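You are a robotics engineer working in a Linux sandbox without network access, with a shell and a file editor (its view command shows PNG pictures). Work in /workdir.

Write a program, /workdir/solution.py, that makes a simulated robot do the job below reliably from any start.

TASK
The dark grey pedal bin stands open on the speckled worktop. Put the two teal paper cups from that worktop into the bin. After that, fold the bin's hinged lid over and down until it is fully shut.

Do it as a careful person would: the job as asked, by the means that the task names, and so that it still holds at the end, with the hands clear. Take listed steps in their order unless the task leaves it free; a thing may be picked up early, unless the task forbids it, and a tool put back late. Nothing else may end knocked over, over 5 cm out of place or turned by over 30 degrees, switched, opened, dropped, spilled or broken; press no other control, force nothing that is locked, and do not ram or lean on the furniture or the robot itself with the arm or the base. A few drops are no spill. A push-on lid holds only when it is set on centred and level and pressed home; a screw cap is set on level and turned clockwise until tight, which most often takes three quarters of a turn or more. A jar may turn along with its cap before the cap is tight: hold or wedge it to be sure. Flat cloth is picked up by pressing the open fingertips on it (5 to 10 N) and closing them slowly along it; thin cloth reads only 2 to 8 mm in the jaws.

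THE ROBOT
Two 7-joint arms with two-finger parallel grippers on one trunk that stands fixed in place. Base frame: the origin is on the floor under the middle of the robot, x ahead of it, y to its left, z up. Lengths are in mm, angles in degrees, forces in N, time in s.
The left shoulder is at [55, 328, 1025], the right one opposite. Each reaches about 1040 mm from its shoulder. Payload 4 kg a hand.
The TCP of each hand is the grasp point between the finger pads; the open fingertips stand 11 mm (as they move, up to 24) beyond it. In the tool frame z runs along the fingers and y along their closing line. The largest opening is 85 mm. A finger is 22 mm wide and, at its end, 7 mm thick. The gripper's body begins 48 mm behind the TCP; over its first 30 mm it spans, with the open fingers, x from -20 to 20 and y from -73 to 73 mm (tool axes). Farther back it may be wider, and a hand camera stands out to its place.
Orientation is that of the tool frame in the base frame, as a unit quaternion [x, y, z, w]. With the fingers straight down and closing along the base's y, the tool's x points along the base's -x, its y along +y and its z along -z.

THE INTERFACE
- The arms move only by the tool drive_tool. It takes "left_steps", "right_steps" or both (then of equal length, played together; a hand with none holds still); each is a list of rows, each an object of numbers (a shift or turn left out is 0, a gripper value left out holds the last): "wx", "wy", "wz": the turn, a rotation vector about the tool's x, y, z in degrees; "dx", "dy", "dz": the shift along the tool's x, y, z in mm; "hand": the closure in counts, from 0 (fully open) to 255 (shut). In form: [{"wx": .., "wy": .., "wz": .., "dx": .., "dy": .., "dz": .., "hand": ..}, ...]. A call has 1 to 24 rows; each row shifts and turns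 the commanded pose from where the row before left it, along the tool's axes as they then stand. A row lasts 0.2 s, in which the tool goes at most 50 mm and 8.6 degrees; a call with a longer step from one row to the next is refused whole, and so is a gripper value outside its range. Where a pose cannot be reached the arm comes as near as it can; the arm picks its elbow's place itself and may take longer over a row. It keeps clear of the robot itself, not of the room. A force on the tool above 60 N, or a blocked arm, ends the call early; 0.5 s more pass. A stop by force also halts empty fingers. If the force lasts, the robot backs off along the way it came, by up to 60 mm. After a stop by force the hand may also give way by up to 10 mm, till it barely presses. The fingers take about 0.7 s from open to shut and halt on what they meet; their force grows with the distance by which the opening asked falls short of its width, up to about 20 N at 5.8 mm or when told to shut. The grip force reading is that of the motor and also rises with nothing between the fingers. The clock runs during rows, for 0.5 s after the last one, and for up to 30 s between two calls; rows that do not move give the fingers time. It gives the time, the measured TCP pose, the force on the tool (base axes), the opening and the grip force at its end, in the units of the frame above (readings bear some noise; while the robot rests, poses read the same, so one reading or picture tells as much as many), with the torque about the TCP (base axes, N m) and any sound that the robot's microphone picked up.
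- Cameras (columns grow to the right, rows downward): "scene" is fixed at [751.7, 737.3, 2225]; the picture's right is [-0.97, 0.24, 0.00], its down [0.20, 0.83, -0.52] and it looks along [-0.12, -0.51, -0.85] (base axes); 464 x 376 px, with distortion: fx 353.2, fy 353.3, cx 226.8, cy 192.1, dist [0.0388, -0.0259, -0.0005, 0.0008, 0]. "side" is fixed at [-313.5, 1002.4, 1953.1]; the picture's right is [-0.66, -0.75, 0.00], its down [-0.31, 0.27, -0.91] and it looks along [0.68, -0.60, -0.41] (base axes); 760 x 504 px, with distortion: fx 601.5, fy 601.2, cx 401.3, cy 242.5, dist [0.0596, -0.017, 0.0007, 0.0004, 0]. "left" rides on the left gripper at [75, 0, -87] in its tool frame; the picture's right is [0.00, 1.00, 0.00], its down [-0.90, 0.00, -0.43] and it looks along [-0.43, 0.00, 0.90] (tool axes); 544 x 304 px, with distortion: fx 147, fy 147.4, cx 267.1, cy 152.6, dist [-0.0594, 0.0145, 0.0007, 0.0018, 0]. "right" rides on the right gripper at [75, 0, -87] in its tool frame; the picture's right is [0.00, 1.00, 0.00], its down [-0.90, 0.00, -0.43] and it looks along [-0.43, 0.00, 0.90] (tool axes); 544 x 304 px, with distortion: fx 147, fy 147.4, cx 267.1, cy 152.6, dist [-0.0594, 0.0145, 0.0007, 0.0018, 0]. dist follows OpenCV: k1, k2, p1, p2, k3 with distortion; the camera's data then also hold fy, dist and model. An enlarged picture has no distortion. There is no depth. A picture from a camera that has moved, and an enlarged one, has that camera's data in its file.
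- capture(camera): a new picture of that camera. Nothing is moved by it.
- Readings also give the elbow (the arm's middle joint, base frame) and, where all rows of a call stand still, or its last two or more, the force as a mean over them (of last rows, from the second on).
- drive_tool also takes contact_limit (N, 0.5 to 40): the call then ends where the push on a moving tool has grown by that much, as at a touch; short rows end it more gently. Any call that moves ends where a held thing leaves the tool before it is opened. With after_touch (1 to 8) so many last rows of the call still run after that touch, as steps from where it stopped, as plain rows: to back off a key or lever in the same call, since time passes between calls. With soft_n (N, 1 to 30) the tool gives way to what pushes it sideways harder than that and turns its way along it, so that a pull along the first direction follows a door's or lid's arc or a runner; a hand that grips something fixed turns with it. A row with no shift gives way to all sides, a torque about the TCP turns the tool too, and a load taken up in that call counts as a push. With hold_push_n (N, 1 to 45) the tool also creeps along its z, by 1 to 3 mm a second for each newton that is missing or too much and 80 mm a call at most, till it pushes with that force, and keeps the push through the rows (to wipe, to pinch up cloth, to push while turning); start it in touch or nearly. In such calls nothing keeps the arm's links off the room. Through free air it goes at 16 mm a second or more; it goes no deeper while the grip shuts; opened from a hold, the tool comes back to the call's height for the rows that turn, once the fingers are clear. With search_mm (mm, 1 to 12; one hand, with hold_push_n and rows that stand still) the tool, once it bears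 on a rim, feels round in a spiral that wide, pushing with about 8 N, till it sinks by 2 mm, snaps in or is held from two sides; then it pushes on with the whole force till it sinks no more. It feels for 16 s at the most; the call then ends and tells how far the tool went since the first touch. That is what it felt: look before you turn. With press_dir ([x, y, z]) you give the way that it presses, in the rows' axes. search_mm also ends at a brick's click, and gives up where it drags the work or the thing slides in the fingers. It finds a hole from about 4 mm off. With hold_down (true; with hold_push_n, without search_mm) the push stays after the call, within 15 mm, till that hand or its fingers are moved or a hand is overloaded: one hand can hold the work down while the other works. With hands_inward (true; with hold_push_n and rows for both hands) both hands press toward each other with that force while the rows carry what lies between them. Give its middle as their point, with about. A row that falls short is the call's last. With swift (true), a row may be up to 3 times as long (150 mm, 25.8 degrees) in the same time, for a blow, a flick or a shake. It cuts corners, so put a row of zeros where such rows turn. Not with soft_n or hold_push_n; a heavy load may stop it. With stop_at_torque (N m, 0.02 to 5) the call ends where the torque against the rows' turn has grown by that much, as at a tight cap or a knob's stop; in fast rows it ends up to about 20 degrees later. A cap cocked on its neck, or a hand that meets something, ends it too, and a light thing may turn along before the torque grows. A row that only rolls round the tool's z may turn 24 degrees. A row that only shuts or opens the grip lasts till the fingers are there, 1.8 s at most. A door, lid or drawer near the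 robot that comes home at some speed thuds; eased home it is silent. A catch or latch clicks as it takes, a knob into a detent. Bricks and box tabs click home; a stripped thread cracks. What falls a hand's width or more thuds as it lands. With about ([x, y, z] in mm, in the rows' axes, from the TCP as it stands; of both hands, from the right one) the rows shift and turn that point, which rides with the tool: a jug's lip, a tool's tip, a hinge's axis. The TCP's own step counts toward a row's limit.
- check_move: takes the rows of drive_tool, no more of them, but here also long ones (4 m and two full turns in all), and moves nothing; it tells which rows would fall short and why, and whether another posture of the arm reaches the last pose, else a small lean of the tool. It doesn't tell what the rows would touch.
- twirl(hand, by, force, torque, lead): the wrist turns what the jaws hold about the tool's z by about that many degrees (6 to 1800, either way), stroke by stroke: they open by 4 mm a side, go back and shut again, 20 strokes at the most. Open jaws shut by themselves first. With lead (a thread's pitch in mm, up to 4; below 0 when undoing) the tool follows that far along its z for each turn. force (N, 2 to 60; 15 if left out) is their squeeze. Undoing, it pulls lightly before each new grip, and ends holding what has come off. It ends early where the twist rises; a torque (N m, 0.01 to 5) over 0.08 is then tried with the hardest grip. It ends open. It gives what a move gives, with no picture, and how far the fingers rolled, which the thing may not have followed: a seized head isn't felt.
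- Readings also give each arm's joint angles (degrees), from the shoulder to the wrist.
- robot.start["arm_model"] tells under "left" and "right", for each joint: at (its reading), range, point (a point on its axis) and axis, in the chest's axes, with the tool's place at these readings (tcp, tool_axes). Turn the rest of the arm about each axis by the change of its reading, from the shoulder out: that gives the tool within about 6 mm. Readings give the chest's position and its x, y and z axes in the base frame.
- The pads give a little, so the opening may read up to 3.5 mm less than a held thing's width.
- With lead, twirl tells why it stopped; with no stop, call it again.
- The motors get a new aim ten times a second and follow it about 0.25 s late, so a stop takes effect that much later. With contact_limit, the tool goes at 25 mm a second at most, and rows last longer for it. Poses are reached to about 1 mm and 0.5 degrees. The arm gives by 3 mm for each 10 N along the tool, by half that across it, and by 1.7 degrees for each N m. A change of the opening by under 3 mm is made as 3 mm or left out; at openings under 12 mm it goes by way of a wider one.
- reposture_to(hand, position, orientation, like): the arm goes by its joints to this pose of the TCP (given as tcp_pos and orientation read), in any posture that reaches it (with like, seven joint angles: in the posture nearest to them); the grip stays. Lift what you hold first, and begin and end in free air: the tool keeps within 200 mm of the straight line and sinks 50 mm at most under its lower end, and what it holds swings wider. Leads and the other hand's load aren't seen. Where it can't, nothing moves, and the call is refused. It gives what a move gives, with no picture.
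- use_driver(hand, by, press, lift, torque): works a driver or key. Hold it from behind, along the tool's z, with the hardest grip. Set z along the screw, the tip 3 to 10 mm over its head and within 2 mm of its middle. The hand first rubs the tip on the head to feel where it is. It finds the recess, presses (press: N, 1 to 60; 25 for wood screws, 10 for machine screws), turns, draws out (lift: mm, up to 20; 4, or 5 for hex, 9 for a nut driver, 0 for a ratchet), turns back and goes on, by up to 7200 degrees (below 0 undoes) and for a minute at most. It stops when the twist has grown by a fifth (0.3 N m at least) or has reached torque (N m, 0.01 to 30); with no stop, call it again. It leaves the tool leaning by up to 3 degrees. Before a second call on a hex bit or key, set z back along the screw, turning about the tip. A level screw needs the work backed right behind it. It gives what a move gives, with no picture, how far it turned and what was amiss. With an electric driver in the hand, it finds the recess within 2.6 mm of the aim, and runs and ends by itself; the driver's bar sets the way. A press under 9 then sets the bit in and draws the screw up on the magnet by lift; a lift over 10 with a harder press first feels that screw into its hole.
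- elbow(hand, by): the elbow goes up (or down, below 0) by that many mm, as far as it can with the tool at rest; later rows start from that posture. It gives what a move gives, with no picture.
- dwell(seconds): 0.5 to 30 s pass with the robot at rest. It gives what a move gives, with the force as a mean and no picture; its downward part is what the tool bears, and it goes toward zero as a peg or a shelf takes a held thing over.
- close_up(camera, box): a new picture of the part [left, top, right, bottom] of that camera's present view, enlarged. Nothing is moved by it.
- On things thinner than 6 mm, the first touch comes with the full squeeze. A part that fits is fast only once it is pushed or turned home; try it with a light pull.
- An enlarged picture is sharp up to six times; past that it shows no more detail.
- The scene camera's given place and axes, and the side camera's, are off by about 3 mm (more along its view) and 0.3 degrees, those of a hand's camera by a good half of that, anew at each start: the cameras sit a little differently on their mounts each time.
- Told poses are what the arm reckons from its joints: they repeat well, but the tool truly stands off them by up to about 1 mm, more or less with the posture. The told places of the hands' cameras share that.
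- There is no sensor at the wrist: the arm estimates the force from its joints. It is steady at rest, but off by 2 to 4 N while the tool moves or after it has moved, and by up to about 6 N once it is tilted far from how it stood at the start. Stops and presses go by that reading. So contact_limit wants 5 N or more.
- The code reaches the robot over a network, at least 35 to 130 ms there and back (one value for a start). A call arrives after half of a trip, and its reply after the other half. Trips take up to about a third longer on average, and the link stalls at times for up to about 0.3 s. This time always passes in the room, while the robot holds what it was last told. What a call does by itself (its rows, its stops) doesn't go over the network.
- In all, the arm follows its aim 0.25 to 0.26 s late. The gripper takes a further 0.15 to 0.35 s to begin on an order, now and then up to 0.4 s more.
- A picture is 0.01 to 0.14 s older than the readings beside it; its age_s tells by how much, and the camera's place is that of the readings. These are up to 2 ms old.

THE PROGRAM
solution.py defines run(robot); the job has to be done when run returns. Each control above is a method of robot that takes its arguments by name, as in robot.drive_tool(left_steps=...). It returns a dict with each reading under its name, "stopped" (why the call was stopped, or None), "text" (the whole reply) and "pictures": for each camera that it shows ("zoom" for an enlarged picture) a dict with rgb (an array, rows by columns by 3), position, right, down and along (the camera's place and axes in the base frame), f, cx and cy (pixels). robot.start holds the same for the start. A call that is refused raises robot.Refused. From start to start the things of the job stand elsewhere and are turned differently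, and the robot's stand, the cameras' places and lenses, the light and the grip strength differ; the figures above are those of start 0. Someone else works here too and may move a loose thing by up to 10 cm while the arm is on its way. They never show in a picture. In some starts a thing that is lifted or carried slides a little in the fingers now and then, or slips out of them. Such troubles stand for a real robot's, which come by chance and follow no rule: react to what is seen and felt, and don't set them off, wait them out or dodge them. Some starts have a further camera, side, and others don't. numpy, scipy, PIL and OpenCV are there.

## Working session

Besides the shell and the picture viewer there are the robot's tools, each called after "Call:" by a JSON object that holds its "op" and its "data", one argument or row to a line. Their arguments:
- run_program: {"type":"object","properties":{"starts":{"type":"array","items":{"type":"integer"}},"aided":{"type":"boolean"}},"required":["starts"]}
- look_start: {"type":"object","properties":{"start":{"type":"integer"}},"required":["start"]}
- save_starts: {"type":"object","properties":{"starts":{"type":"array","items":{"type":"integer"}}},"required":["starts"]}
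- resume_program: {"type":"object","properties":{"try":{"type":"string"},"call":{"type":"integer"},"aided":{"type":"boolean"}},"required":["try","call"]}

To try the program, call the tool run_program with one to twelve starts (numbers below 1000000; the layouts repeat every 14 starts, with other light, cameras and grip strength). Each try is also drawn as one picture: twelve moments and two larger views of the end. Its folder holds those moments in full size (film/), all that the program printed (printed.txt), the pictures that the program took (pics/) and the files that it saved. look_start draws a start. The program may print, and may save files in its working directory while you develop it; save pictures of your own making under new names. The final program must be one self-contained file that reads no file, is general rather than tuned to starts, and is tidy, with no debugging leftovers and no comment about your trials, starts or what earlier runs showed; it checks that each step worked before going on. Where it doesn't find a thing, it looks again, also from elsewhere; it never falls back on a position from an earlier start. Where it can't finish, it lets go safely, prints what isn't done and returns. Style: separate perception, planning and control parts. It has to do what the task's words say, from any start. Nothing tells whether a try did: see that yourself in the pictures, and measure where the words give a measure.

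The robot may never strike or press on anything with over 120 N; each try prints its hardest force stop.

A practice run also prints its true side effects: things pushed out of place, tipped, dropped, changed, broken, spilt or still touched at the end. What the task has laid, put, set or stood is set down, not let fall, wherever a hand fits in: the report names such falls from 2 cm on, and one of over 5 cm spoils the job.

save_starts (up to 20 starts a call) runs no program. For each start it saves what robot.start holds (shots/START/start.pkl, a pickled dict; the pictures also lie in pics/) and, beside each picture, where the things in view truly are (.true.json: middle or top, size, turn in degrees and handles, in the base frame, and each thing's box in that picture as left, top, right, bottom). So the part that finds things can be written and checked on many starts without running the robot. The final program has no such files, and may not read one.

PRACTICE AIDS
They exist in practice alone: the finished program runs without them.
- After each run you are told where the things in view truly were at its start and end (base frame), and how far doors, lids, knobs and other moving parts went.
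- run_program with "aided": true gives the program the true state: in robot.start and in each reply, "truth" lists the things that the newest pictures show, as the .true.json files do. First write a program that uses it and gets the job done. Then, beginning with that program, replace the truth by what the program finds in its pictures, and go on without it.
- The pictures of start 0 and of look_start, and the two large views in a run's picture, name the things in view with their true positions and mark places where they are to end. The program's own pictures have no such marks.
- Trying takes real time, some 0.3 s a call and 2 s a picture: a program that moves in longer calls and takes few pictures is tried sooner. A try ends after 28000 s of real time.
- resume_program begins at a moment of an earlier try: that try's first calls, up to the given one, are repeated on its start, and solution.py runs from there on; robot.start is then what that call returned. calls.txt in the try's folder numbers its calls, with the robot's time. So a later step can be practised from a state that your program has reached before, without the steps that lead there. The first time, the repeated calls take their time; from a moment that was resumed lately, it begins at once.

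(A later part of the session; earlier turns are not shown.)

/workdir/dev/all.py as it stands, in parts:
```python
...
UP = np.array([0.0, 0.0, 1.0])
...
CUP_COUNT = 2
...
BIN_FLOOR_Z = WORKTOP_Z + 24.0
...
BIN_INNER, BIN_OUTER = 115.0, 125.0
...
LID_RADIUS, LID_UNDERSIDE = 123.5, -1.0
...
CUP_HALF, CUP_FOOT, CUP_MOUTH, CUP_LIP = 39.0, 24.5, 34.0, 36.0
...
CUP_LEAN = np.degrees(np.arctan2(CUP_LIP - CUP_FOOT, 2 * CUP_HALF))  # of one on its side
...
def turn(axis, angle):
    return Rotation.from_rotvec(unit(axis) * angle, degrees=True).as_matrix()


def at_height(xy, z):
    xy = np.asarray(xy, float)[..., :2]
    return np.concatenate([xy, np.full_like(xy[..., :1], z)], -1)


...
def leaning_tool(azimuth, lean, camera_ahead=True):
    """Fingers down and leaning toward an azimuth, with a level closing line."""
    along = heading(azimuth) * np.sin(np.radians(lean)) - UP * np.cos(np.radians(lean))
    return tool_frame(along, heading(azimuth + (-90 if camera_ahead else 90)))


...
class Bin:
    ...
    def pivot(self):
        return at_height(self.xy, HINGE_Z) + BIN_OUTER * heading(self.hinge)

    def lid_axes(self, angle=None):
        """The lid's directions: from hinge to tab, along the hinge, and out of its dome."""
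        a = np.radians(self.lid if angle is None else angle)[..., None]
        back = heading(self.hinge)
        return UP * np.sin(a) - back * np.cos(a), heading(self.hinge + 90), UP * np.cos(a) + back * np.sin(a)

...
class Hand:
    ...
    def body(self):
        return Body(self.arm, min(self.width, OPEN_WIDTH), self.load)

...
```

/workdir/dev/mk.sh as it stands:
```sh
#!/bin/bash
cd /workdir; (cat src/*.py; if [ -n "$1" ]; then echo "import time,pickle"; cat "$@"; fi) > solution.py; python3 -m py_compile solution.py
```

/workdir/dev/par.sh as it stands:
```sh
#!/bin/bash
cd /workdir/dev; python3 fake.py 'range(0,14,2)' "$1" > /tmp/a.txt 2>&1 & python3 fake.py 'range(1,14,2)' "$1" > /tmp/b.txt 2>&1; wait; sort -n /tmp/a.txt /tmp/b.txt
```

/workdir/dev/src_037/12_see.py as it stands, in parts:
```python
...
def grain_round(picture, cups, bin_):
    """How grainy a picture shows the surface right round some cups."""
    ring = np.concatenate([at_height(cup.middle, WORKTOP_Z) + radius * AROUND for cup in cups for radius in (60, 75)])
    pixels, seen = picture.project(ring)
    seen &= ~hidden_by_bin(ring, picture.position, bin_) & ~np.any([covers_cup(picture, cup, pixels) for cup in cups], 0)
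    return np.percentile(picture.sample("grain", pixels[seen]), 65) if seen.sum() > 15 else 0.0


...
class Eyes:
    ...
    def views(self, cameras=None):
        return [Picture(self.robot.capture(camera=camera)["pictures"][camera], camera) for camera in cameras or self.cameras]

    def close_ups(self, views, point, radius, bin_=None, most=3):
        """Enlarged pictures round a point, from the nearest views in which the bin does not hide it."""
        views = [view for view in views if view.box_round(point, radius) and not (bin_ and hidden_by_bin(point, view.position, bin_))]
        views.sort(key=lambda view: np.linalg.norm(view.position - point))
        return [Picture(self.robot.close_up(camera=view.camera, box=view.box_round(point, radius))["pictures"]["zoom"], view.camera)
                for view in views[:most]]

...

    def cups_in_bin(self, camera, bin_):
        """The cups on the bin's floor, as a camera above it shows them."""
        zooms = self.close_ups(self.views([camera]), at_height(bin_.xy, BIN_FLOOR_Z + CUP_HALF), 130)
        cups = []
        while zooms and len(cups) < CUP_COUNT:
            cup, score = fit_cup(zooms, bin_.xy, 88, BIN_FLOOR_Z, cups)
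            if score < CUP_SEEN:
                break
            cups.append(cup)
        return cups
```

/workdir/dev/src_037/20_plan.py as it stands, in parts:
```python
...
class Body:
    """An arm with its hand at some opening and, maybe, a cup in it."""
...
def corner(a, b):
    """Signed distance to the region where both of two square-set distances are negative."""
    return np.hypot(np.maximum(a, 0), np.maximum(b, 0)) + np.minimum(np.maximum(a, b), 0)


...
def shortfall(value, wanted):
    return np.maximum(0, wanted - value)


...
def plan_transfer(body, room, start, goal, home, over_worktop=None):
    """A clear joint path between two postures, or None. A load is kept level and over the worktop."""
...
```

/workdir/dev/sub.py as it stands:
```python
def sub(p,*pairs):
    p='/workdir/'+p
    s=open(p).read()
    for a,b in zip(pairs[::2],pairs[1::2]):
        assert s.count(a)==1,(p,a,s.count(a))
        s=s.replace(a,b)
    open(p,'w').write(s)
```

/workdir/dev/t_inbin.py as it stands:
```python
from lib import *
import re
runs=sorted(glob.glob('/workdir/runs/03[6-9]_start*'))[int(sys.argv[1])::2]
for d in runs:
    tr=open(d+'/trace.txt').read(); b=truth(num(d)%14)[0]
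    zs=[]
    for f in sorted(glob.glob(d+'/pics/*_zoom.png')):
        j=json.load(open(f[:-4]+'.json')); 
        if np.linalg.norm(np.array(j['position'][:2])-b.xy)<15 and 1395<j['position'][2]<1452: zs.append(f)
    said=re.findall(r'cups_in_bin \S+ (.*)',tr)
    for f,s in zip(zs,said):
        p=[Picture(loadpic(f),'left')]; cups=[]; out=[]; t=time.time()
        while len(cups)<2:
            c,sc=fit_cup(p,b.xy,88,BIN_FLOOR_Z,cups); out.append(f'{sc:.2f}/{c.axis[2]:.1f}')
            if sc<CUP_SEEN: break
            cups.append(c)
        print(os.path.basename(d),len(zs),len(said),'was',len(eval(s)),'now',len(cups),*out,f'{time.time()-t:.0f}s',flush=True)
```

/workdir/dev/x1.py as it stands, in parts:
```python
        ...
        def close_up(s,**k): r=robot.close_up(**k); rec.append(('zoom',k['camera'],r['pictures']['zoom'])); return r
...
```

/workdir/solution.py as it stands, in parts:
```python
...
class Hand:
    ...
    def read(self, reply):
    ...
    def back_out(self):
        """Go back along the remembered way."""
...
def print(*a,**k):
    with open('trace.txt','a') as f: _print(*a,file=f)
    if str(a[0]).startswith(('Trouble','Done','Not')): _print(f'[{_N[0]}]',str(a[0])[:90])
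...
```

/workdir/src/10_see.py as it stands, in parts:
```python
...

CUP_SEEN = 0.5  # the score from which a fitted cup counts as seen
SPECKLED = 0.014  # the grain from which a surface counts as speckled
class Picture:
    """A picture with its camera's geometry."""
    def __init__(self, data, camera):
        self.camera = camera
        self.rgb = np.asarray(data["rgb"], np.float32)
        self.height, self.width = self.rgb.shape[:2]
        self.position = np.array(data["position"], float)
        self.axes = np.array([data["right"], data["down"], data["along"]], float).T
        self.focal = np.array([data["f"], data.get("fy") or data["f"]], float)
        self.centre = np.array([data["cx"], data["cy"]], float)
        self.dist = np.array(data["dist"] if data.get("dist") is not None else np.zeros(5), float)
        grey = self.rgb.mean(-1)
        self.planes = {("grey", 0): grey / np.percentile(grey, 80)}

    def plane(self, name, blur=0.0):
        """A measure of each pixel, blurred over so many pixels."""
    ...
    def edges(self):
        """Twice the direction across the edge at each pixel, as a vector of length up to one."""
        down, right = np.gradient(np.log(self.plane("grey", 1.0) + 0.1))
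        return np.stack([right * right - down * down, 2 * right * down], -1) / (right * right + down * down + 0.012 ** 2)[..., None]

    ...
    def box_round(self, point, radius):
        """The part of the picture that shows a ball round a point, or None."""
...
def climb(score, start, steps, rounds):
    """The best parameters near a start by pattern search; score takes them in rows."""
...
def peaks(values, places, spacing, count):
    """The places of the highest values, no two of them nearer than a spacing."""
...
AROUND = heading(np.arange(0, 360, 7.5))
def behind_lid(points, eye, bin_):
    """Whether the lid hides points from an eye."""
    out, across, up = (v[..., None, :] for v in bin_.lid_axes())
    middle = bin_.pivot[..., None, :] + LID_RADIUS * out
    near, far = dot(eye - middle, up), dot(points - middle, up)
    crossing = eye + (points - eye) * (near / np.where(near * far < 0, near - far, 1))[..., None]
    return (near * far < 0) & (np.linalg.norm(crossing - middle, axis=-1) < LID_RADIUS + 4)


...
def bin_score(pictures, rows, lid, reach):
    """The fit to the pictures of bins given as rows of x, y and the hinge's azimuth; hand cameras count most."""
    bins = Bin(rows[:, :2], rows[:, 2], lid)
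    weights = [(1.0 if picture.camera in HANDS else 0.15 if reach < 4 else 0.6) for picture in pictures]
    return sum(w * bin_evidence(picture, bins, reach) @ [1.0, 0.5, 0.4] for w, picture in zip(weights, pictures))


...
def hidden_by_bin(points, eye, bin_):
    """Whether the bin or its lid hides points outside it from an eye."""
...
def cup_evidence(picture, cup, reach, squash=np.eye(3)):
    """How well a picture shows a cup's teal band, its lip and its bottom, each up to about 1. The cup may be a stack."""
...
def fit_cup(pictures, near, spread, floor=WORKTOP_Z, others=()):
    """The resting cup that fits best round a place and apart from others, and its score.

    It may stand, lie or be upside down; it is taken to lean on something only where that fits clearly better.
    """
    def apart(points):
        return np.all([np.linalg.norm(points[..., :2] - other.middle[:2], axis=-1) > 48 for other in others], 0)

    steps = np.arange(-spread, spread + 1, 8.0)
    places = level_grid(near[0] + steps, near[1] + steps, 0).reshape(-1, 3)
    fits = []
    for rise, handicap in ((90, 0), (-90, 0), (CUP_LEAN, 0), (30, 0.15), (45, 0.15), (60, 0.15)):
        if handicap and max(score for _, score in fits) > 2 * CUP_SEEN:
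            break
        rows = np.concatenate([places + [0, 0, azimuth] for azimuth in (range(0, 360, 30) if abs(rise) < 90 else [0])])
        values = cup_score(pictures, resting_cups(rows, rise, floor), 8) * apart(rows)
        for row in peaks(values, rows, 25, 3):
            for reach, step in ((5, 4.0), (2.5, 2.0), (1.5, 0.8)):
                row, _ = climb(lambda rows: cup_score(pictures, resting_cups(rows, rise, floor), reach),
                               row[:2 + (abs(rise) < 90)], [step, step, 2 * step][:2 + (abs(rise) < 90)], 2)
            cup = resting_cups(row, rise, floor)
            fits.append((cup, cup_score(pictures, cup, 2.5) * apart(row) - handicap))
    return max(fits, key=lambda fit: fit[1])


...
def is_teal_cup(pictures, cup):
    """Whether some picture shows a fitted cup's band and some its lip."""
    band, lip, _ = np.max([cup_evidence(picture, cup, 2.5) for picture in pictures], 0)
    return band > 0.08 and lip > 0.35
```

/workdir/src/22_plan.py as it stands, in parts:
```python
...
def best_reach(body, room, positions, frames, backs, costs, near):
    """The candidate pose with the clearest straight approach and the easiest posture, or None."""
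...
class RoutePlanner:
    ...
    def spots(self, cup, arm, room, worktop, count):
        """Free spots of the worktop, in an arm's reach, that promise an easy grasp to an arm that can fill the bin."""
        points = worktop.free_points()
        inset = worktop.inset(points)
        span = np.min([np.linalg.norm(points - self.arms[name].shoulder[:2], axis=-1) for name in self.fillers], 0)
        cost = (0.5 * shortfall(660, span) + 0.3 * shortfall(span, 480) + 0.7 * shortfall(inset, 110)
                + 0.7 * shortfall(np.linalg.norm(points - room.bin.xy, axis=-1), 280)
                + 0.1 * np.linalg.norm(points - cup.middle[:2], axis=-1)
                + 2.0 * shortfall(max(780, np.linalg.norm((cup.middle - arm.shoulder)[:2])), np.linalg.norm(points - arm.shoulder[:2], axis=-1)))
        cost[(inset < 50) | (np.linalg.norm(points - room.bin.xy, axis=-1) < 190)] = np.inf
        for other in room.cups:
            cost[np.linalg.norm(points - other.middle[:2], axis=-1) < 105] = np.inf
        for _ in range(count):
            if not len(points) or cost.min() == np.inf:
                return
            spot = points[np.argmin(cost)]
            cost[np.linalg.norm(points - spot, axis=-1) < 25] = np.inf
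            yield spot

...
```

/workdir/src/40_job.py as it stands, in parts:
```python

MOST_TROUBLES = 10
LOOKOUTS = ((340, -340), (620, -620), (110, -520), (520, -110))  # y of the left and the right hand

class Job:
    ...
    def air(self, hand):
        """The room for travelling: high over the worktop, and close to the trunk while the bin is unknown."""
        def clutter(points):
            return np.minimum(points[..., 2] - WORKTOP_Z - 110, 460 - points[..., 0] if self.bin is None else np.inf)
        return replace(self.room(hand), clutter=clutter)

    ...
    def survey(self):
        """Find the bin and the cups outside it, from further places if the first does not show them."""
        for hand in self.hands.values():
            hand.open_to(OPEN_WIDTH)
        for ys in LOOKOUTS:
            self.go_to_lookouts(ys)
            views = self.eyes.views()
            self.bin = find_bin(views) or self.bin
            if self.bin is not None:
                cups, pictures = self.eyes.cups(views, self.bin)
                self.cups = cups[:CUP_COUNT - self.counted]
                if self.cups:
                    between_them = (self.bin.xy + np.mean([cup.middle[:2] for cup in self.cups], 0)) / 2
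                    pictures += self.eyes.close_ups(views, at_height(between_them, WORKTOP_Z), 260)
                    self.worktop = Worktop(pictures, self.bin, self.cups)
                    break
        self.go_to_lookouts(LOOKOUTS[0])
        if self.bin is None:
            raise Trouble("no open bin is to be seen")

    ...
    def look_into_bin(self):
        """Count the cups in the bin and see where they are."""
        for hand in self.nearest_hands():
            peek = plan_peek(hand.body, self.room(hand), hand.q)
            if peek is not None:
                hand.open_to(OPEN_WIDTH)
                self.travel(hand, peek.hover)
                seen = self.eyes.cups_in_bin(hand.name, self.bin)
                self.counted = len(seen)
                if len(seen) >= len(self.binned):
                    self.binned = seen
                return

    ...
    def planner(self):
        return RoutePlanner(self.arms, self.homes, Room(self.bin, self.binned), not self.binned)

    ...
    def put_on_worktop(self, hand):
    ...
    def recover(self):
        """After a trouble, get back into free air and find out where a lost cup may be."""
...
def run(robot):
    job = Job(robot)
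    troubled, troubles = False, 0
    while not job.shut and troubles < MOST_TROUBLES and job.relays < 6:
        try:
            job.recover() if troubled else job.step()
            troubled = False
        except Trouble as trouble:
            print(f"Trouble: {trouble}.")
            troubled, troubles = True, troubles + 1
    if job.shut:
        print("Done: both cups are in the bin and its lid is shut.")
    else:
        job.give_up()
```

View /workdir/dev/m.png

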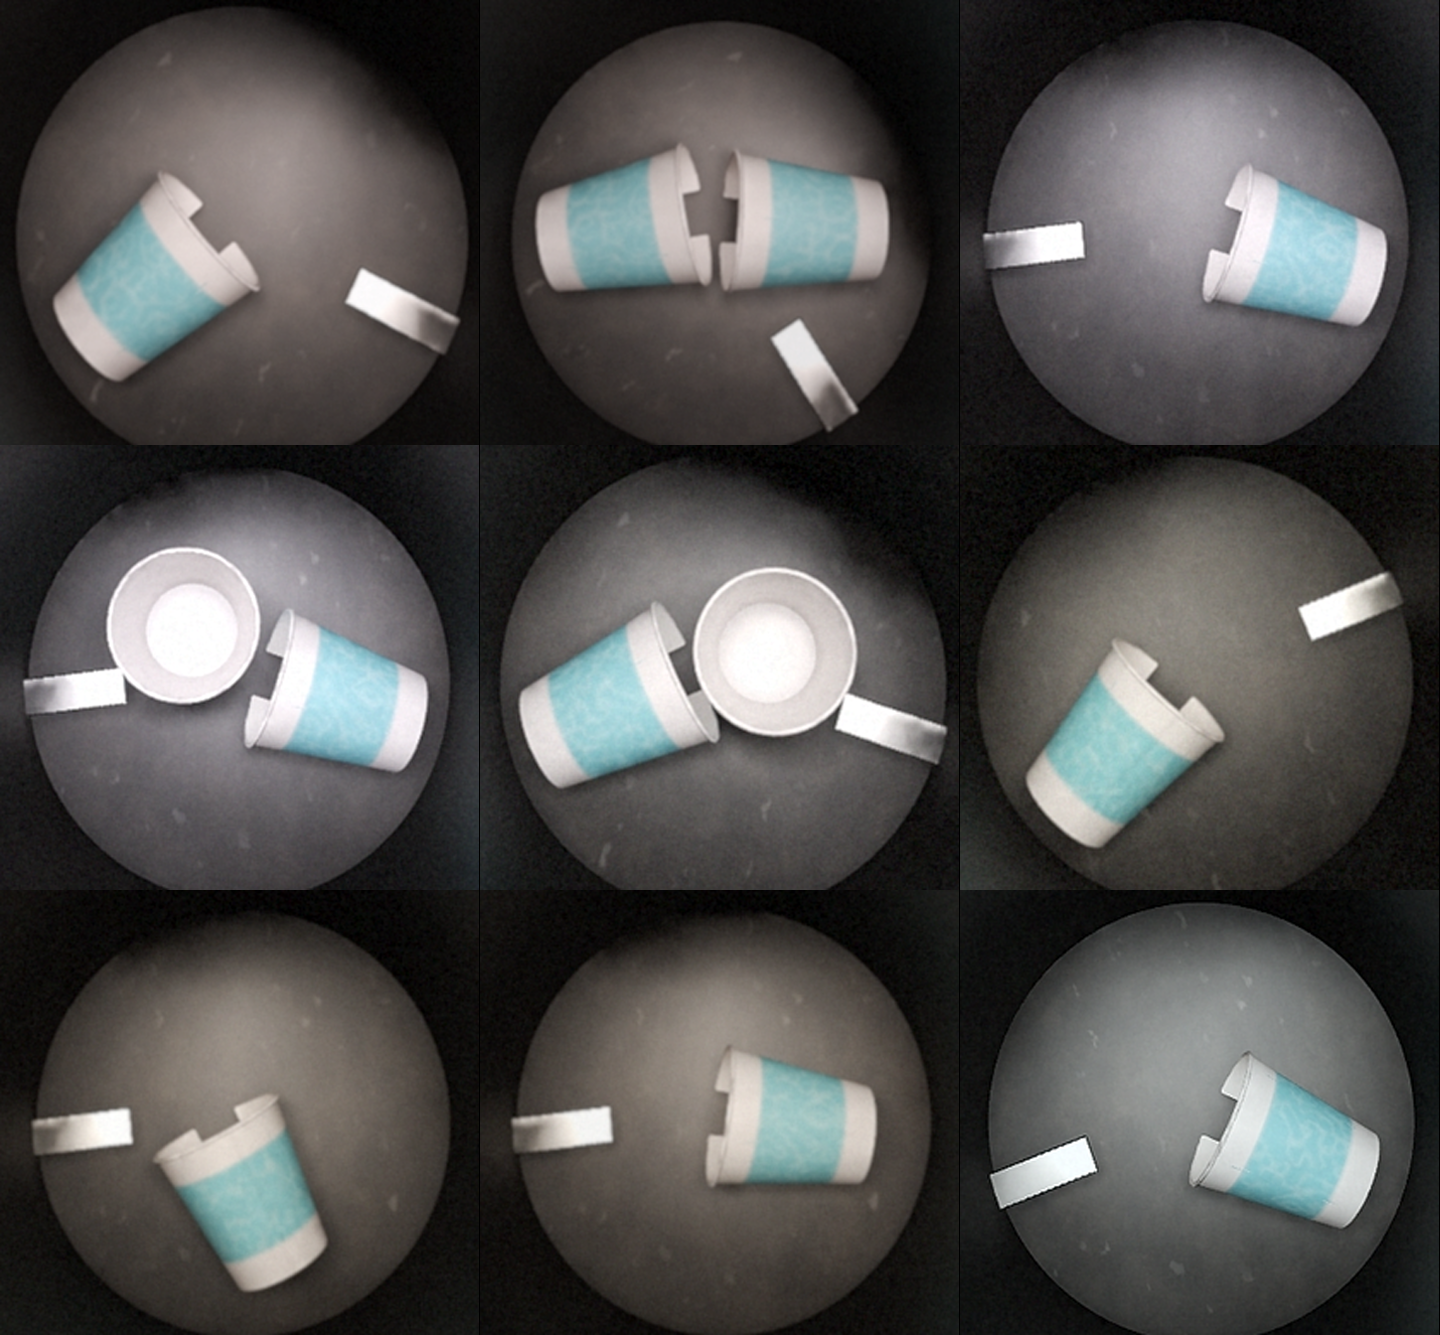

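```bash
cd /workdir/dev && cat > /tmp/e.py <<'EOF'
from sub import sub
sub('src/10_see.py',
'''        self.planes = {("grey", 0): grey / np.percentile(grey, 80)}
''','''        self.planes = {("grey", 0): grey / np.percentile(grey, 80)}
        self.faint = 0.012  # the slope of brightness from which an edge counts
''',
'(right * right + down * down + 0.012 ** 2)[..., None]','(right * right + down * down + self.faint ** 2)[..., None]',
'for row in peaks(values, rows, 25, 3):','for row in peaks(values, rows, 25, 3 if handicap or abs(rise) == 90 else 8):')
sub('src/12_see.py',
'''    def cups_in_bin(self, camera, bin_):
        """The cups on the bin's floor, as a camera above it shows them."""
        zooms = self.close_ups(self.views([camera]), at_height(bin_.xy, BIN_FLOOR_Z + CUP_HALF), 130)
        cups = []
        while zooms and len(cups) < CUP_COUNT:
''','''    def cups_in_bin(self, camera, bin_, most):
        """The cups on the bin's floor, as a camera above it shows them. Only sharp edges count, as the floor has a glare."""
        zooms = self.close_ups(self.views([camera]), at_height(bin_.xy, BIN_FLOOR_Z + CUP_HALF), 130)
        for zoom in zooms:
            zoom.faint = 0.035
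        cups = []
        while zooms and len(cups) < most:
''')
sub('src/40_job.py','self.eyes.cups_in_bin(hand.name, self.bin)','self.eyes.cups_in_bin(hand.name, self.bin, CUP_COUNT - len(self.cups))')
EOF
PYTHONPATH=.:$PYTHONPATH python3 /tmp/e.py; sed -i "s/cups=\[\]; out=\[\]; t=time.time()/cups=[]; out=[]; t=time.time(); p[0].faint=float(sys.argv[2])/" t_inbin.py
python3 t_inbin.py 0 0.035 > /tmp/a.txt 2>&1 & python3 t_inbin.py 1 0.035 > /tmp/b.txt 2>&1; wait; sort -s -k1,1 /tmp/a.txt /tmp/b.txt | cut -d' ' -f1,4- | paste - -
```

```text
036_start43 was 1 now 1 0.55/1.0 0.16/1.0 5s	036_start43 was 2 now 2 0.65/1.0 0.65/1.0 5s
036_start45 was 1 now 1 0.53/1.0 0.18/1.0 4s	036_start45 was 2 now 1 0.54/1.0 0.50/1.0 5s
036_start47 was 1 now 1 0.57/1.0 0.22/1.0 4s	036_start47 was 2 now 2 0.57/1.0 0.54/1.0 4s
036_start48 was 1 now 1 0.53/1.0 0.18/1.0 5s	036_start48 was 2 now 0 0.50/1.0 3s
036_start49 was 1 now 1 0.95/0.1 0.20/1.0 5s	036_start49 was 2 now 2 0.97/0.1 0.56/1.0 6s
036_start53 was 1 now 1 0.91/0.1 0.25/1.0 6s	036_start53 was 2 now 2 0.92/0.1 0.57/1.0 6s
037_start112 was 1 now 1 0.70/1.0 0.21/1.0 4s	037_start112 was 1 now 1 0.70/1.0 0.21/1.0 4s
037_start112 was 2 now 2 0.72/1.0 0.72/1.0 6s	037_start114 was 1 now 1 0.68/1.0 0.18/1.0 4s
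037_start114 was 2 now 2 0.70/1.0 0.60/1.0 4s	037_start116 was 1 now 1 0.97/0.1 0.25/1.0 5s
037_start116 was 2 now 2 1.13/0.1 1.12/0.1 2s	037_start120 was 1 now 1 1.06/0.1 0.18/1.0 4s
037_start120 was 2 now 2 1.06/0.1 0.55/1.0 4s	037_start121 was 1 now 1 0.71/1.0 0.17/1.0 6s
037_start121 was 2 now 2 0.73/1.0 0.69/1.0 6s	037_start122 was 1 now 1 0.62/1.0 0.25/1.0 5s
037_start122 was 2 now 2 1.00/0.1 0.62/1.0 3s	037_start124 was 1 now 1 0.67/1.0 0.17/1.0 7s
037_start124 was 2 now 2 0.73/1.0 0.57/1.0 6s	037_start125 was 1 now 1 0.60/1.0 0.20/1.0 6s
037_start125 was 2 now 2 0.66/1.0 0.65/1.0 6s	038_start42 was 1 now 1 0.64/1.0 0.23/1.0 6s
038_start45 was 1 now 1 0.54/1.0 0.20/1.0 7s	038_start48 was 1 now 0 0.48/1.0 4s
038_start50 was 1 now 1 1.01/0.1 0.25/1.0 4s	038_start52 was 1 now 1 0.90/0.1 0.21/1.0 6s
038_start54 was 1 now 1 0.64/1.0 0.18/1.0 7s	039_start42 was 1 now 1 0.65/1.0 0.21/1.0 5s
039_start45 was 1 now 1 0.54/1.0 0.18/1.0 7s	039_start48 was 1 now 1 0.56/1.0 0.19/1.0 6s
039_start50 was 0 now 0 0.19/1.0 2s	039_start50 was 0 now 0 0.20/1.0 2s
039_start50 was 0 now 0 0.18/1.0 2s	039_start50 was 1 now 1 1.03/0.1 0.26/1.0 3s
039_start52 was 1 now 1 0.93/-1.0 0.18/1.0 6s	
```

```bash
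cd /workdir/dev && sed -i 's/if sc<CUP_SEEN/if sc<0.4/' t_inbin.py; python3 t_inbin.py 0 0.025 > /tmp/a.txt 2>&1 & python3 t_inbin.py 1 0.025 > /tmp/b.txt 2>&1; wait; sort -s -k1,1 /tmp/a.txt /tmp/b.txt | cut -d' ' -f1,4- | paste - -
```

```text
036_start43 was 1 now 1 0.63/1.0 0.17/1.0 5s	036_start43 was 2 now 2 0.75/1.0 0.74/1.0 5s
036_start45 was 1 now 1 0.62/1.0 0.24/1.0 4s	036_start45 was 2 now 2 0.63/1.0 0.58/1.0 4s
036_start47 was 1 now 1 0.67/1.0 0.25/1.0 6s	036_start47 was 2 now 2 0.66/1.0 0.64/1.0 5s
036_start48 was 1 now 1 0.61/1.0 0.19/1.0 4s	036_start48 was 2 now 2 0.58/1.0 0.48/1.0 5s
036_start49 was 1 now 1 0.98/0.1 0.22/1.0 4s	036_start49 was 2 now 2 1.00/0.1 0.65/1.0 4s
036_start53 was 1 now 1 0.94/0.1 0.26/1.0 6s	036_start53 was 2 now 2 0.95/0.1 0.68/1.0 5s
037_start112 was 1 now 1 0.79/1.0 0.21/1.0 4s	037_start112 was 1 now 1 0.79/1.0 0.22/1.0 4s
037_start112 was 2 now 2 0.81/1.0 0.80/1.0 5s	037_start114 was 1 now 1 0.78/1.0 0.21/1.0 4s
037_start114 was 2 now 2 0.79/1.0 0.69/1.0 5s	037_start116 was 1 now 1 1.00/0.1 0.27/1.0 5s
037_start116 was 2 now 2 1.17/0.1 1.15/0.1 2s	037_start120 was 1 now 1 1.10/0.1 0.22/1.0 3s
037_start120 was 2 now 2 1.09/0.1 0.66/1.0 5s	037_start121 was 1 now 1 0.80/1.0 0.19/1.0 5s
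037_start121 was 2 now 2 0.82/1.0 0.79/1.0 6s	037_start122 was 1 now 1 0.73/1.0 0.28/1.0 5s
037_start122 was 2 now 2 1.01/0.1 0.73/1.0 3s	037_start124 was 1 now 1 0.76/1.0 0.19/1.0 6s
037_start124 was 2 now 2 0.84/1.0 0.67/1.0 5s	037_start125 was 1 now 1 0.70/1.0 0.25/1.0 4s
037_start125 was 2 now 2 0.76/1.0 0.74/1.0 4s	038_start42 was 1 now 1 0.75/1.0 0.26/0.1 7s
038_start45 was 1 now 1 0.64/1.0 0.25/1.0 4s	038_start48 was 1 now 1 0.55/1.0 0.19/1.0 7s
038_start50 was 1 now 1 1.05/0.1 0.28/1.0 3s	038_start52 was 1 now 1 0.93/0.1 0.24/1.0 6s
038_start54 was 1 now 1 0.74/1.0 0.20/1.0 5s	039_start42 was 1 now 1 0.76/1.0 0.22/1.0 6s
039_start45 was 1 now 1 0.63/1.0 0.24/1.0 6s	039_start48 was 1 now 1 0.66/1.0 0.21/1.0 5s
039_start50 was 0 now 0 0.23/1.0 3s	039_start50 was 0 now 0 0.23/1.0 3s
039_start50 was 0 now 0 0.22/1.0 2s	039_start50 was 1 now 1 1.05/0.1 0.30/1.0 5s
039_start52 was 1 now 1 0.97/-1.0 0.21/1.0 5s	
```

```bash
cd /workdir/dev && cat > /tmp/e.py <<'EOF'
from sub import sub
sub('src/12_see.py','zoom.faint = 0.035','zoom.faint = 0.025',
'''BIN_FLOOR_Z, cups)
            if score < CUP_SEEN:''','''BIN_FLOOR_Z, cups)
            if score < CUP_SEEN_IN_BIN:''')
sub('src/10_see.py','CUP_SEEN = 0.5  # the score from which a fitted cup counts as seen','CUP_SEEN, CUP_SEEN_IN_BIN = 0.5, 0.4  # the scores from which a fitted cup counts as seen')
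sub('src/40_job.py','MOST_TROUBLES = 10\n','MOST_TROUBLES, MOST_RELAYS = 20, 8\n','job.relays < 6','job.relays < MOST_RELAYS',
'''        for hand in self.hands.values():
            with contextlib.suppress(Trouble):
                hand.back_out()
                if hand.load is not None:
                    self.put_on_worktop(hand)
''','''        for hand in [*self.hands.values()] * 2:
            with contextlib.suppress(Trouble):
                self.recover()
                if hand.load is not None:
                    self.put_on_worktop(hand)
''')
EOF
PYTHONPATH=.:$PYTHONPATH python3 /tmp/e.py; ./mk.sh; cd ..; python3 - <<'EOF'
import ast,re,collections
s=open('solution.py').read(); t=ast.parse(s)
names=set()
for n in ast.walk(t):
    if isinstance(n,(ast.FunctionDef,ast.ClassDef)): names.add(n.name)
    if isinstance(n,ast.Name) and isinstance(n.ctx,ast.Store): names.add(n.id)
    if isinstance(n,ast.Attribute) and isinstance(n.ctx,ast.Store): names.add(n.attr)
    if isinstance(n,ast.arg): names.add(n.arg)
for n in sorted(names):
    if len(re.findall(r'\b'+n+r'\b',s))<2: print('unused',n)
for f in ast.walk(t):
    if isinstance(f,ast.FunctionDef):
        st={n.id for n in ast.walk(f) if isinstance(n,ast.Name) and isinstance(n.ctx,ast.Store)}|{a.arg for a in f.args.args}
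        ld={n.id for n in ast.walk(f) if isinstance(n,ast.Name) and isinstance(n.ctx,ast.Load)}
        u=st-ld-{'_','self'}
        if u: print(f.name,u)
print(max(map(len,s.split('\n'))),sum(len(l)>130 for l in s.split('\n')),len(s.split('\n')))
EOF
cd dev; (LID=1 ./par.sh '[0,3]' > /tmp/stress.txt 2>&1 &)
```

```text
behind_lid {'across'}
145 15 1738
```

```bash
cd /workdir && awk 'length>128{print FILENAME":"FNR": "$0}' src/*.py
```

```text
src/10_see.py:52:         return np.stack([right * right - down * down, 2 * right * down], -1) / (right * right + down * down + self.faint ** 2)[..., None]
src/10_see.py:171:     rings = bin_.pivot[..., None, None, :] + LID_RADIUS * out + heights * up + radii * (AROUND[:, :1] * out + AROUND[:, 1:2] * across)
src/10_see.py:189:         row, score = climb(lambda rows: bin_score(pictures, rows, bin_.lid, reach), row, [step, step, hinge_shows * step / 2], rounds)
src/10_see.py:246:     band = (seen * np.clip(4 - 4 * facing, 0, 1) * spacing * (inner - outer - 0.4 * np.exp(-inner / 0.12))).sum(-1) / (200 * scale)
src/10_see.py:263:     return sum(w * cup_evidence(picture, cup, reach, squash) @ [1.0, 0.8, 0.4] for w, picture in zip(weights / weights.sum(), pictures))
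src/12_see.py:73:         standing = np.logical_and.accumulate((seen > 0) & (clear == 0), axis=-1) & ((self.insets > 25) & (from_bin > BIN_OUTER + 12))[..., None]
src/12_see.py:107:         views = [view for view in views if view.box_round(point, radius) and not (bin_ and hidden_by_bin(point, view.position, bin_))]
src/12_see.py:109:         return [Picture(self.robot.close_up(camera=view.camera, box=view.box_round(point, radius))["pictures"]["zoom"], view.camera)
src/12_see.py:120:             if (score > CUP_SEEN and is_teal_cup(zooms, cup) and any(grain_round(zoom, [cup], bin_) > SPECKLED for zoom in zooms)
src/20_plan.py:197:         gaps = corner(points[..., 0] + np.where(body.kinds > 0, -90, 40), np.abs(points[..., 1]) - np.where(body.kinds > 0, 400, 140))
src/20_plan.py:385:         axes = np.array([leaning_tool(bearing, lean) @ turn(UP, roll) for lean in np.interp(depth, [0, 0.5, 1], [48, 20, low_lean])])
src/22_plan.py:108:     """A pose that rests a held cup at a spot of the worktop: standing if the grip allows, else with its mouth toward the robot."""
src/22_plan.py:110:     for rise, closing, cost, per_degree in ((90, 90.0, 0, 0), (-90, 90.0, 30, 0), (CUP_LEAN, 90.0, 60, 0.3), (CUP_LEAN, -90.0, 60, 0.3)):
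src/22_plan.py:139:         self.fillers = sorted((name for name in arms if distance[name] < max(720, min(distance.values()) + 1)), key=distance.get)
src/22_plan.py:167:                 + 2.0 * shortfall(max(780, np.linalg.norm((cup.middle - arm.shoulder)[:2])), np.linalg.norm(points - arm.shoulder[:2], axis=-1)))
src/22_plan.py:287:     return best_reach(Body(arm, 0.0), replace(room, bin=bin_), positions, frames, 50 * UP, [0.2 * lean for _, lean in options], near)
src/40_job.py:40:         path = plan_transfer(hand.body, self.air(hand), hand.q, goal, self.homes.get(hand.name, goal), self.worktop and self.worktop.inset)
src/40_job.py:121:         for cup in sorted(self.cups, key=lambda cup: np.linalg.norm(cup.middle[:2] - self.arms[planner.fillers[0]].shoulder[:2])):
```

```bash
cd /workdir/dev && sleep 5; cat > /tmp/e.py <<'EOF'
from sub import sub
sub('src/10_see.py',
'''    out, across, up = (v[..., None, :] for v in bin_.lid_axes())
    middle = bin_.pivot''','''    out, _, up = (v[..., None, :] for v in bin_.lid_axes())
    middle = bin_.pivot''',
'''        return np.stack([right * right - down * down, 2 * right * down], -1) / (right * right + down * down + self.faint ** 2)[..., None]
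''','''        doubled = np.stack([right * right - down * down, 2 * right * down], -1)
        return doubled / (right * right + down * down + self.faint ** 2)[..., None]
''',
'''    rings = bin_.pivot[..., None, None, :] + LID_RADIUS * out + heights * up + radii * (AROUND[:, :1] * out + AROUND[:, 1:2] * across)
''','''    radial = AROUND[:, :1] * out + AROUND[:, 1:2] * across
    rings = bin_.pivot[..., None, None, :] + LID_RADIUS * out + heights * up + radii * radial
''',
'''        row, score = climb(lambda rows: bin_score(pictures, rows, bin_.lid, reach), row, [step, step, hinge_shows * step / 2], rounds)
''','''        steps = [step, step, hinge_shows * step / 2]
        row, score = climb(lambda rows: bin_score(pictures, rows, bin_.lid, reach), row, steps, rounds)
''',
'''    band = (seen * np.clip(4 - 4 * facing, 0, 1) * spacing * (inner - outer - 0.4 * np.exp(-inner / 0.12))).sum(-1) / (200 * scale)
''','''    contrast = inner - outer - 0.4 * np.exp(-inner / 0.12)
    band = (seen * np.clip(4 - 4 * facing, 0, 1) * spacing * contrast).sum(-1) / (200 * scale)
''',
'''    return sum(w * cup_evidence(picture, cup, reach, squash) @ [1.0, 0.8, 0.4] for w, picture in zip(weights / weights.sum(), pictures))
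''','''    weights /= weights.sum()
    return sum(w * cup_evidence(picture, cup, reach, squash) @ [1.0, 0.8, 0.4] for w, picture in zip(weights, pictures))
''')
sub('src/12_see.py',
'''        standing = np.logical_and.accumulate((seen > 0) & (clear == 0), axis=-1) & ((self.insets > 25) & (from_bin > BIN_OUTER + 12))[..., None]
''','''        inland = (self.insets > 25) & (from_bin > BIN_OUTER + 12)
        standing = np.logical_and.accumulate((seen > 0) & (clear == 0), axis=-1) & inland[..., None]
''',
'''        views = [view for view in views if view.box_round(point, radius) and not (bin_ and hidden_by_bin(point, view.position, bin_))]
''','''        views = [view for view in views
                 if view.box_round(point, radius) and not (bin_ and hidden_by_bin(point, view.position, bin_))]
''',
'''        return [Picture(self.robot.close_up(camera=view.camera, box=view.box_round(point, radius))["pictures"]["zoom"], view.camera)
                for view in views[:most]]
''','''        replies = [self.robot.close_up(camera=view.camera, box=view.box_round(point, radius)) for view in views[:3]]
        return [Picture(reply["pictures"]["zoom"], view.camera) for reply, view in zip(replies, views)]
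''',
'def close_ups(self, views, point, radius, bin_=None, most=3):','def close_ups(self, views, point, radius, bin_=None):',
'from the nearest views in which','from the three nearest views in which',
'''            if (score > CUP_SEEN and is_teal_cup(zooms, cup) and any(grain_round(zoom, [cup], bin_) > SPECKLED for zoom in zooms)
''','''            if (score > CUP_SEEN and is_teal_cup(zooms, cup)
                    and any(grain_round(zoom, [cup], bin_) > SPECKLED for zoom in zooms)
''')
sub('src/20_plan.py',
'''        gaps = corner(points[..., 0] + np.where(body.kinds > 0, -90, 40), np.abs(points[..., 1]) - np.where(body.kinds > 0, 400, 140))
''','''        front, side = np.where(body.kinds > 0, 90, -40), np.where(body.kinds > 0, 400, 140)
        gaps = corner(points[..., 0] - front, np.abs(points[..., 1]) - side)
''',
'''        axes = np.array([leaning_tool(bearing, lean) @ turn(UP, roll) for lean in np.interp(depth, [0, 0.5, 1], [48, 20, low_lean])])
''','''        leans = np.interp(depth, [0, 0.5, 1], [48, 20, low_lean])
        axes = np.array([leaning_tool(bearing, lean) @ turn(UP, roll) for lean in leans])
''')
sub('src/22_plan.py',
'''    """A pose that rests a held cup at a spot of the worktop: standing if the grip allows, else with its mouth toward the robot."""''',
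'''    """A pose that rests a held cup at a spot: standing if the grip allows, else lying with its mouth toward the robot."""''',
'''((90, 90.0, 0, 0), (-90, 90.0, 30, 0), (CUP_LEAN, 90.0, 60, 0.3), (CUP_LEAN, -90.0, 60, 0.3)):''',
'''((90, 90.0, 0, 0), (-90, 90.0, 30, 0),
                                            (CUP_LEAN, 90.0, 60, 0.3), (CUP_LEAN, -90.0, 60, 0.3)):''',
'''        self.fillers = sorted((name for name in arms if distance[name] < max(720, min(distance.values()) + 1)), key=distance.get)
''','''        nearer, farther = sorted(arms, key=distance.get)
        self.fillers = [nearer, farther] if distance[farther] < 720 else [nearer]  # the arms that reach the bin's floor
''',
'''        cost = (0.5 * shortfall(660, span)''','''        reach = max(780, np.linalg.norm((cup.middle - arm.shoulder)[:2]))
        cost = (0.5 * shortfall(660, span)''',
'''shortfall(max(780, np.linalg.norm((cup.middle - arm.shoulder)[:2])), np.linalg''','''shortfall(reach, np.linalg''',
'''    return best_reach(Body(arm, 0.0), replace(room, bin=bin_), positions, frames, 50 * UP, [0.2 * lean for _, lean in options], near)
''','''    costs = [0.2 * lean for _, lean in options]
    return best_reach(Body(arm, 0.0), replace(room, bin=bin_), positions, frames, 50 * UP, costs, near)
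''')
sub('src/40_job.py',
'''        path = plan_transfer(hand.body, self.air(hand), hand.q, goal, self.homes.get(hand.name, goal), self.worktop and self.worktop.inset)
''','''        home, over_worktop = self.homes.get(hand.name, goal), self.worktop and self.worktop.inset
        path = plan_transfer(hand.body, self.air(hand), hand.q, goal, home, over_worktop)
''',
'''        for cup in sorted(self.cups, key=lambda cup: np.linalg.norm(cup.middle[:2] - self.arms[planner.fillers[0]].shoulder[:2])):
''','''        shoulder = self.arms[planner.fillers[0]].shoulder
        for cup in sorted(self.cups, key=lambda cup: np.linalg.norm((cup.middle - shoulder)[:2])):
''')
EOF
PYTHONPATH=.:$PYTHONPATH python3 /tmp/e.py; grep -n "most" ../src/*.py | head -20; ./mk.sh; sleep 500; cat /tmp/a.txt /tmp/b.txt
```

```text
../src/10_see.py:100:        outermost = np.argmax(dot(pixels, normals[..., None, :, :]), -2)[..., None, :, None]
../src/10_see.py:101:        pixels = np.take_along_axis(pixels, outermost, -3)[..., 0, :, :]
../src/10_see.py:181:    """The fit to the pictures of bins given as rows of x, y and the hinge's azimuth; hand cameras count most."""
../src/12_see.py:129:    def cups_in_bin(self, camera, bin_, most):
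../src/12_see.py:135:        while zooms and len(cups) < most:
0 0 OK  [[593, 364], [831, 493]] l31/8 >BIN clr15 f3 t13 | l31/10 >BIN clr13 f5 t14 | inset 29 lim 20 n100 45s
2 0 OK  [[599, 459], [945, 206]] l21/6 >(540,110) r19/9 >BIN clr18 f3 t8 | l50/14 >(540,140) r19/9 >BIN clr15 f2 t12 | inset 25 lim 12 n176 84s
4 0 OK  [[867, 64], [921, -83]] r50/30 >BIN clr15 f3 t20 | r50/17 >BIN clr12 f4 t20 | inset -115 lim 15 n135 20s
6 0 OK  [[711, -107], [760, -286]] r31/10 >BIN clr14 f4 t14 | r19/16 >BIN clr15 f3 t10 | inset 45 lim 17 n121 44s
8 0 OK  [[665, 345], [838, 302]] r50/16 >BIN clr14 f4 t22 | l31/10 >(640,10) r31/11 >BIN clr17 f3 t11 | inset 48 lim 18 n128 45s
10 0 OK  [[778, 73], [786, 239]] r31/15 >BIN clr15 f3 t12 | r50/17 >BIN clr13 f4 t25 | inset 53 lim 12 n111 22s
12 0 OK  [[452, 155], [563, 59]] r19/11 >BIN clr21 f2 t7 | r19/9 >BIN clr15 f2 t10 | inset 65 lim 16 n107 42s
0 3 OK  [[582, 422], [898, 435]] l31/8 >BIN clr15 f3 t13 | l40/12 >BIN clr13 f6 t18 | inset 32 lim 16 n98 32s
2 3 OK  [[645, 520], [1014, 154]] l31/7 >(540,110) r19/9 >BIN clr18 f3 t8 | l60/17 >(540,140) r19/9 >BIN clr15 f2 t12 | inset 37 lim 12 n174 70s
4 3 OK  [[865, 122], [947, -26]] r50/18 >BIN clr14 f3 t20 | l60/19 >(750,-40) r31/17 >BIN clr18 f3 t12 | inset -98 lim 15 n161 36s
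6 3 OK  [[774, -93], [729, -240]] r19/11 >BIN clr15 f3 t12 | r31/13 >BIN clr16 f3 t12 | inset 76 lim 17 n112 33s
8 3 OK  [[714, 260], [843, 249]] r40/15 >BIN clr15 f3 t18 | l31/11 >(640,-20) r19/10 >BIN clr17 f3 t12 | inset 54 lim 17 n126 39s
1 0 OK  [[846, 177], [925, 264]] r60/19 >(830,-310) r31/10 >BIN clr16 f3 t14 | l50/14 >(780,100) r40/18 >BIN clr15 f4 t18 | inset -23 lim 17 n178 49s
3 0 OK  [[685, 165], [871, 369]] r31/15 >BIN clr15 f3 t12 | l40/12 >(640,110) r31/13 >BIN clr14 f4 t11 | inset -83 lim 15 n160 47s
5 0 OK  [[744, 175], [848, -11]] r40/14 >BIN clr14 f4 t20 | r50/16 >BIN clr14 f4 t23 | inset 56 lim 18 n111 25s
7 0 OK  [[665, 331], [936, 306]] r50/16 >BIN clr15 f3 t21 | l40/14 >(630,70) r19/10 >BIN clr15 f3 t8 | inset 95 lim 16 n141 45s
9 0 OK  [[649, 667], [653, 433]] l19/8 >BIN clr19 f2 t11 | l31/8 >BIN clr15 f3 t12 | inset -9 lim 20 n95 41s
11 0 OK  [[817, 127], [845, 292]] r50/16 >BIN clr14 f4 t23 | l31/10 >(670,160) r31/12 >BIN clr14 f4 t12 | inset 58 lim 14 n136 34s
13 0 OK  [[535, -212], [828, -46]] r19/8 >BIN clr22 f2 t10 | r31/13 >BIN clr14 f4 t12 | inset 59 lim 13 n114 37s
1 3 OK  [[926, 132], [896, 325]] l60/16 >(800,120) r50/17 >BIN clr14 f5 t26 | l40/12 >(780,100) r50/17 >BIN clr13 f4 t26 | inset 12 lim 17 n167 32s
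3 3 OK  [[772, 201], [850, 315]] r50/17 >BIN clr14 f4 t21 | l31/11 >(640,110) r31/13 >BIN clr14 f3 t13 | inset -56 lim 10 n141 39s
5 3 OK  [[825, 231], [895, -89]] l60/17 >(620,20) r19/9 >BIN clr15 f3 t9 | l31/10 >(620,20) r19/10 >BIN clr18 f2 t10 | inset 67 lim 19 n158 76s
7 3 OK  [[573, 363], [898, 249]] r40/14 >BIN clr14 f3 t19 | l40/12 >(630,70) r19/10 >BIN clr17 f2 t13 | inset 43 lim 17 n140 39s
9 3 OK  [[680, 611], [716, 446]] l19/10 >BIN clr19 f2 t11 | l31/8 >BIN clr15 f3 t12 | inset 60 lim 20 n92 35s
```

```bash
cd /workdir && dev/mk.sh && md5sum solution.py && cp solution.py dev/final_040.py && grep -n "open(\|pickle\|import time\|truth" solution.py; sleep 60; grep -c OK /tmp/stress.txt; grep BAD /tmp/stress.txt
```

```text
3c10a14e939956b0de909f21e418bce0  solution.py
28
```

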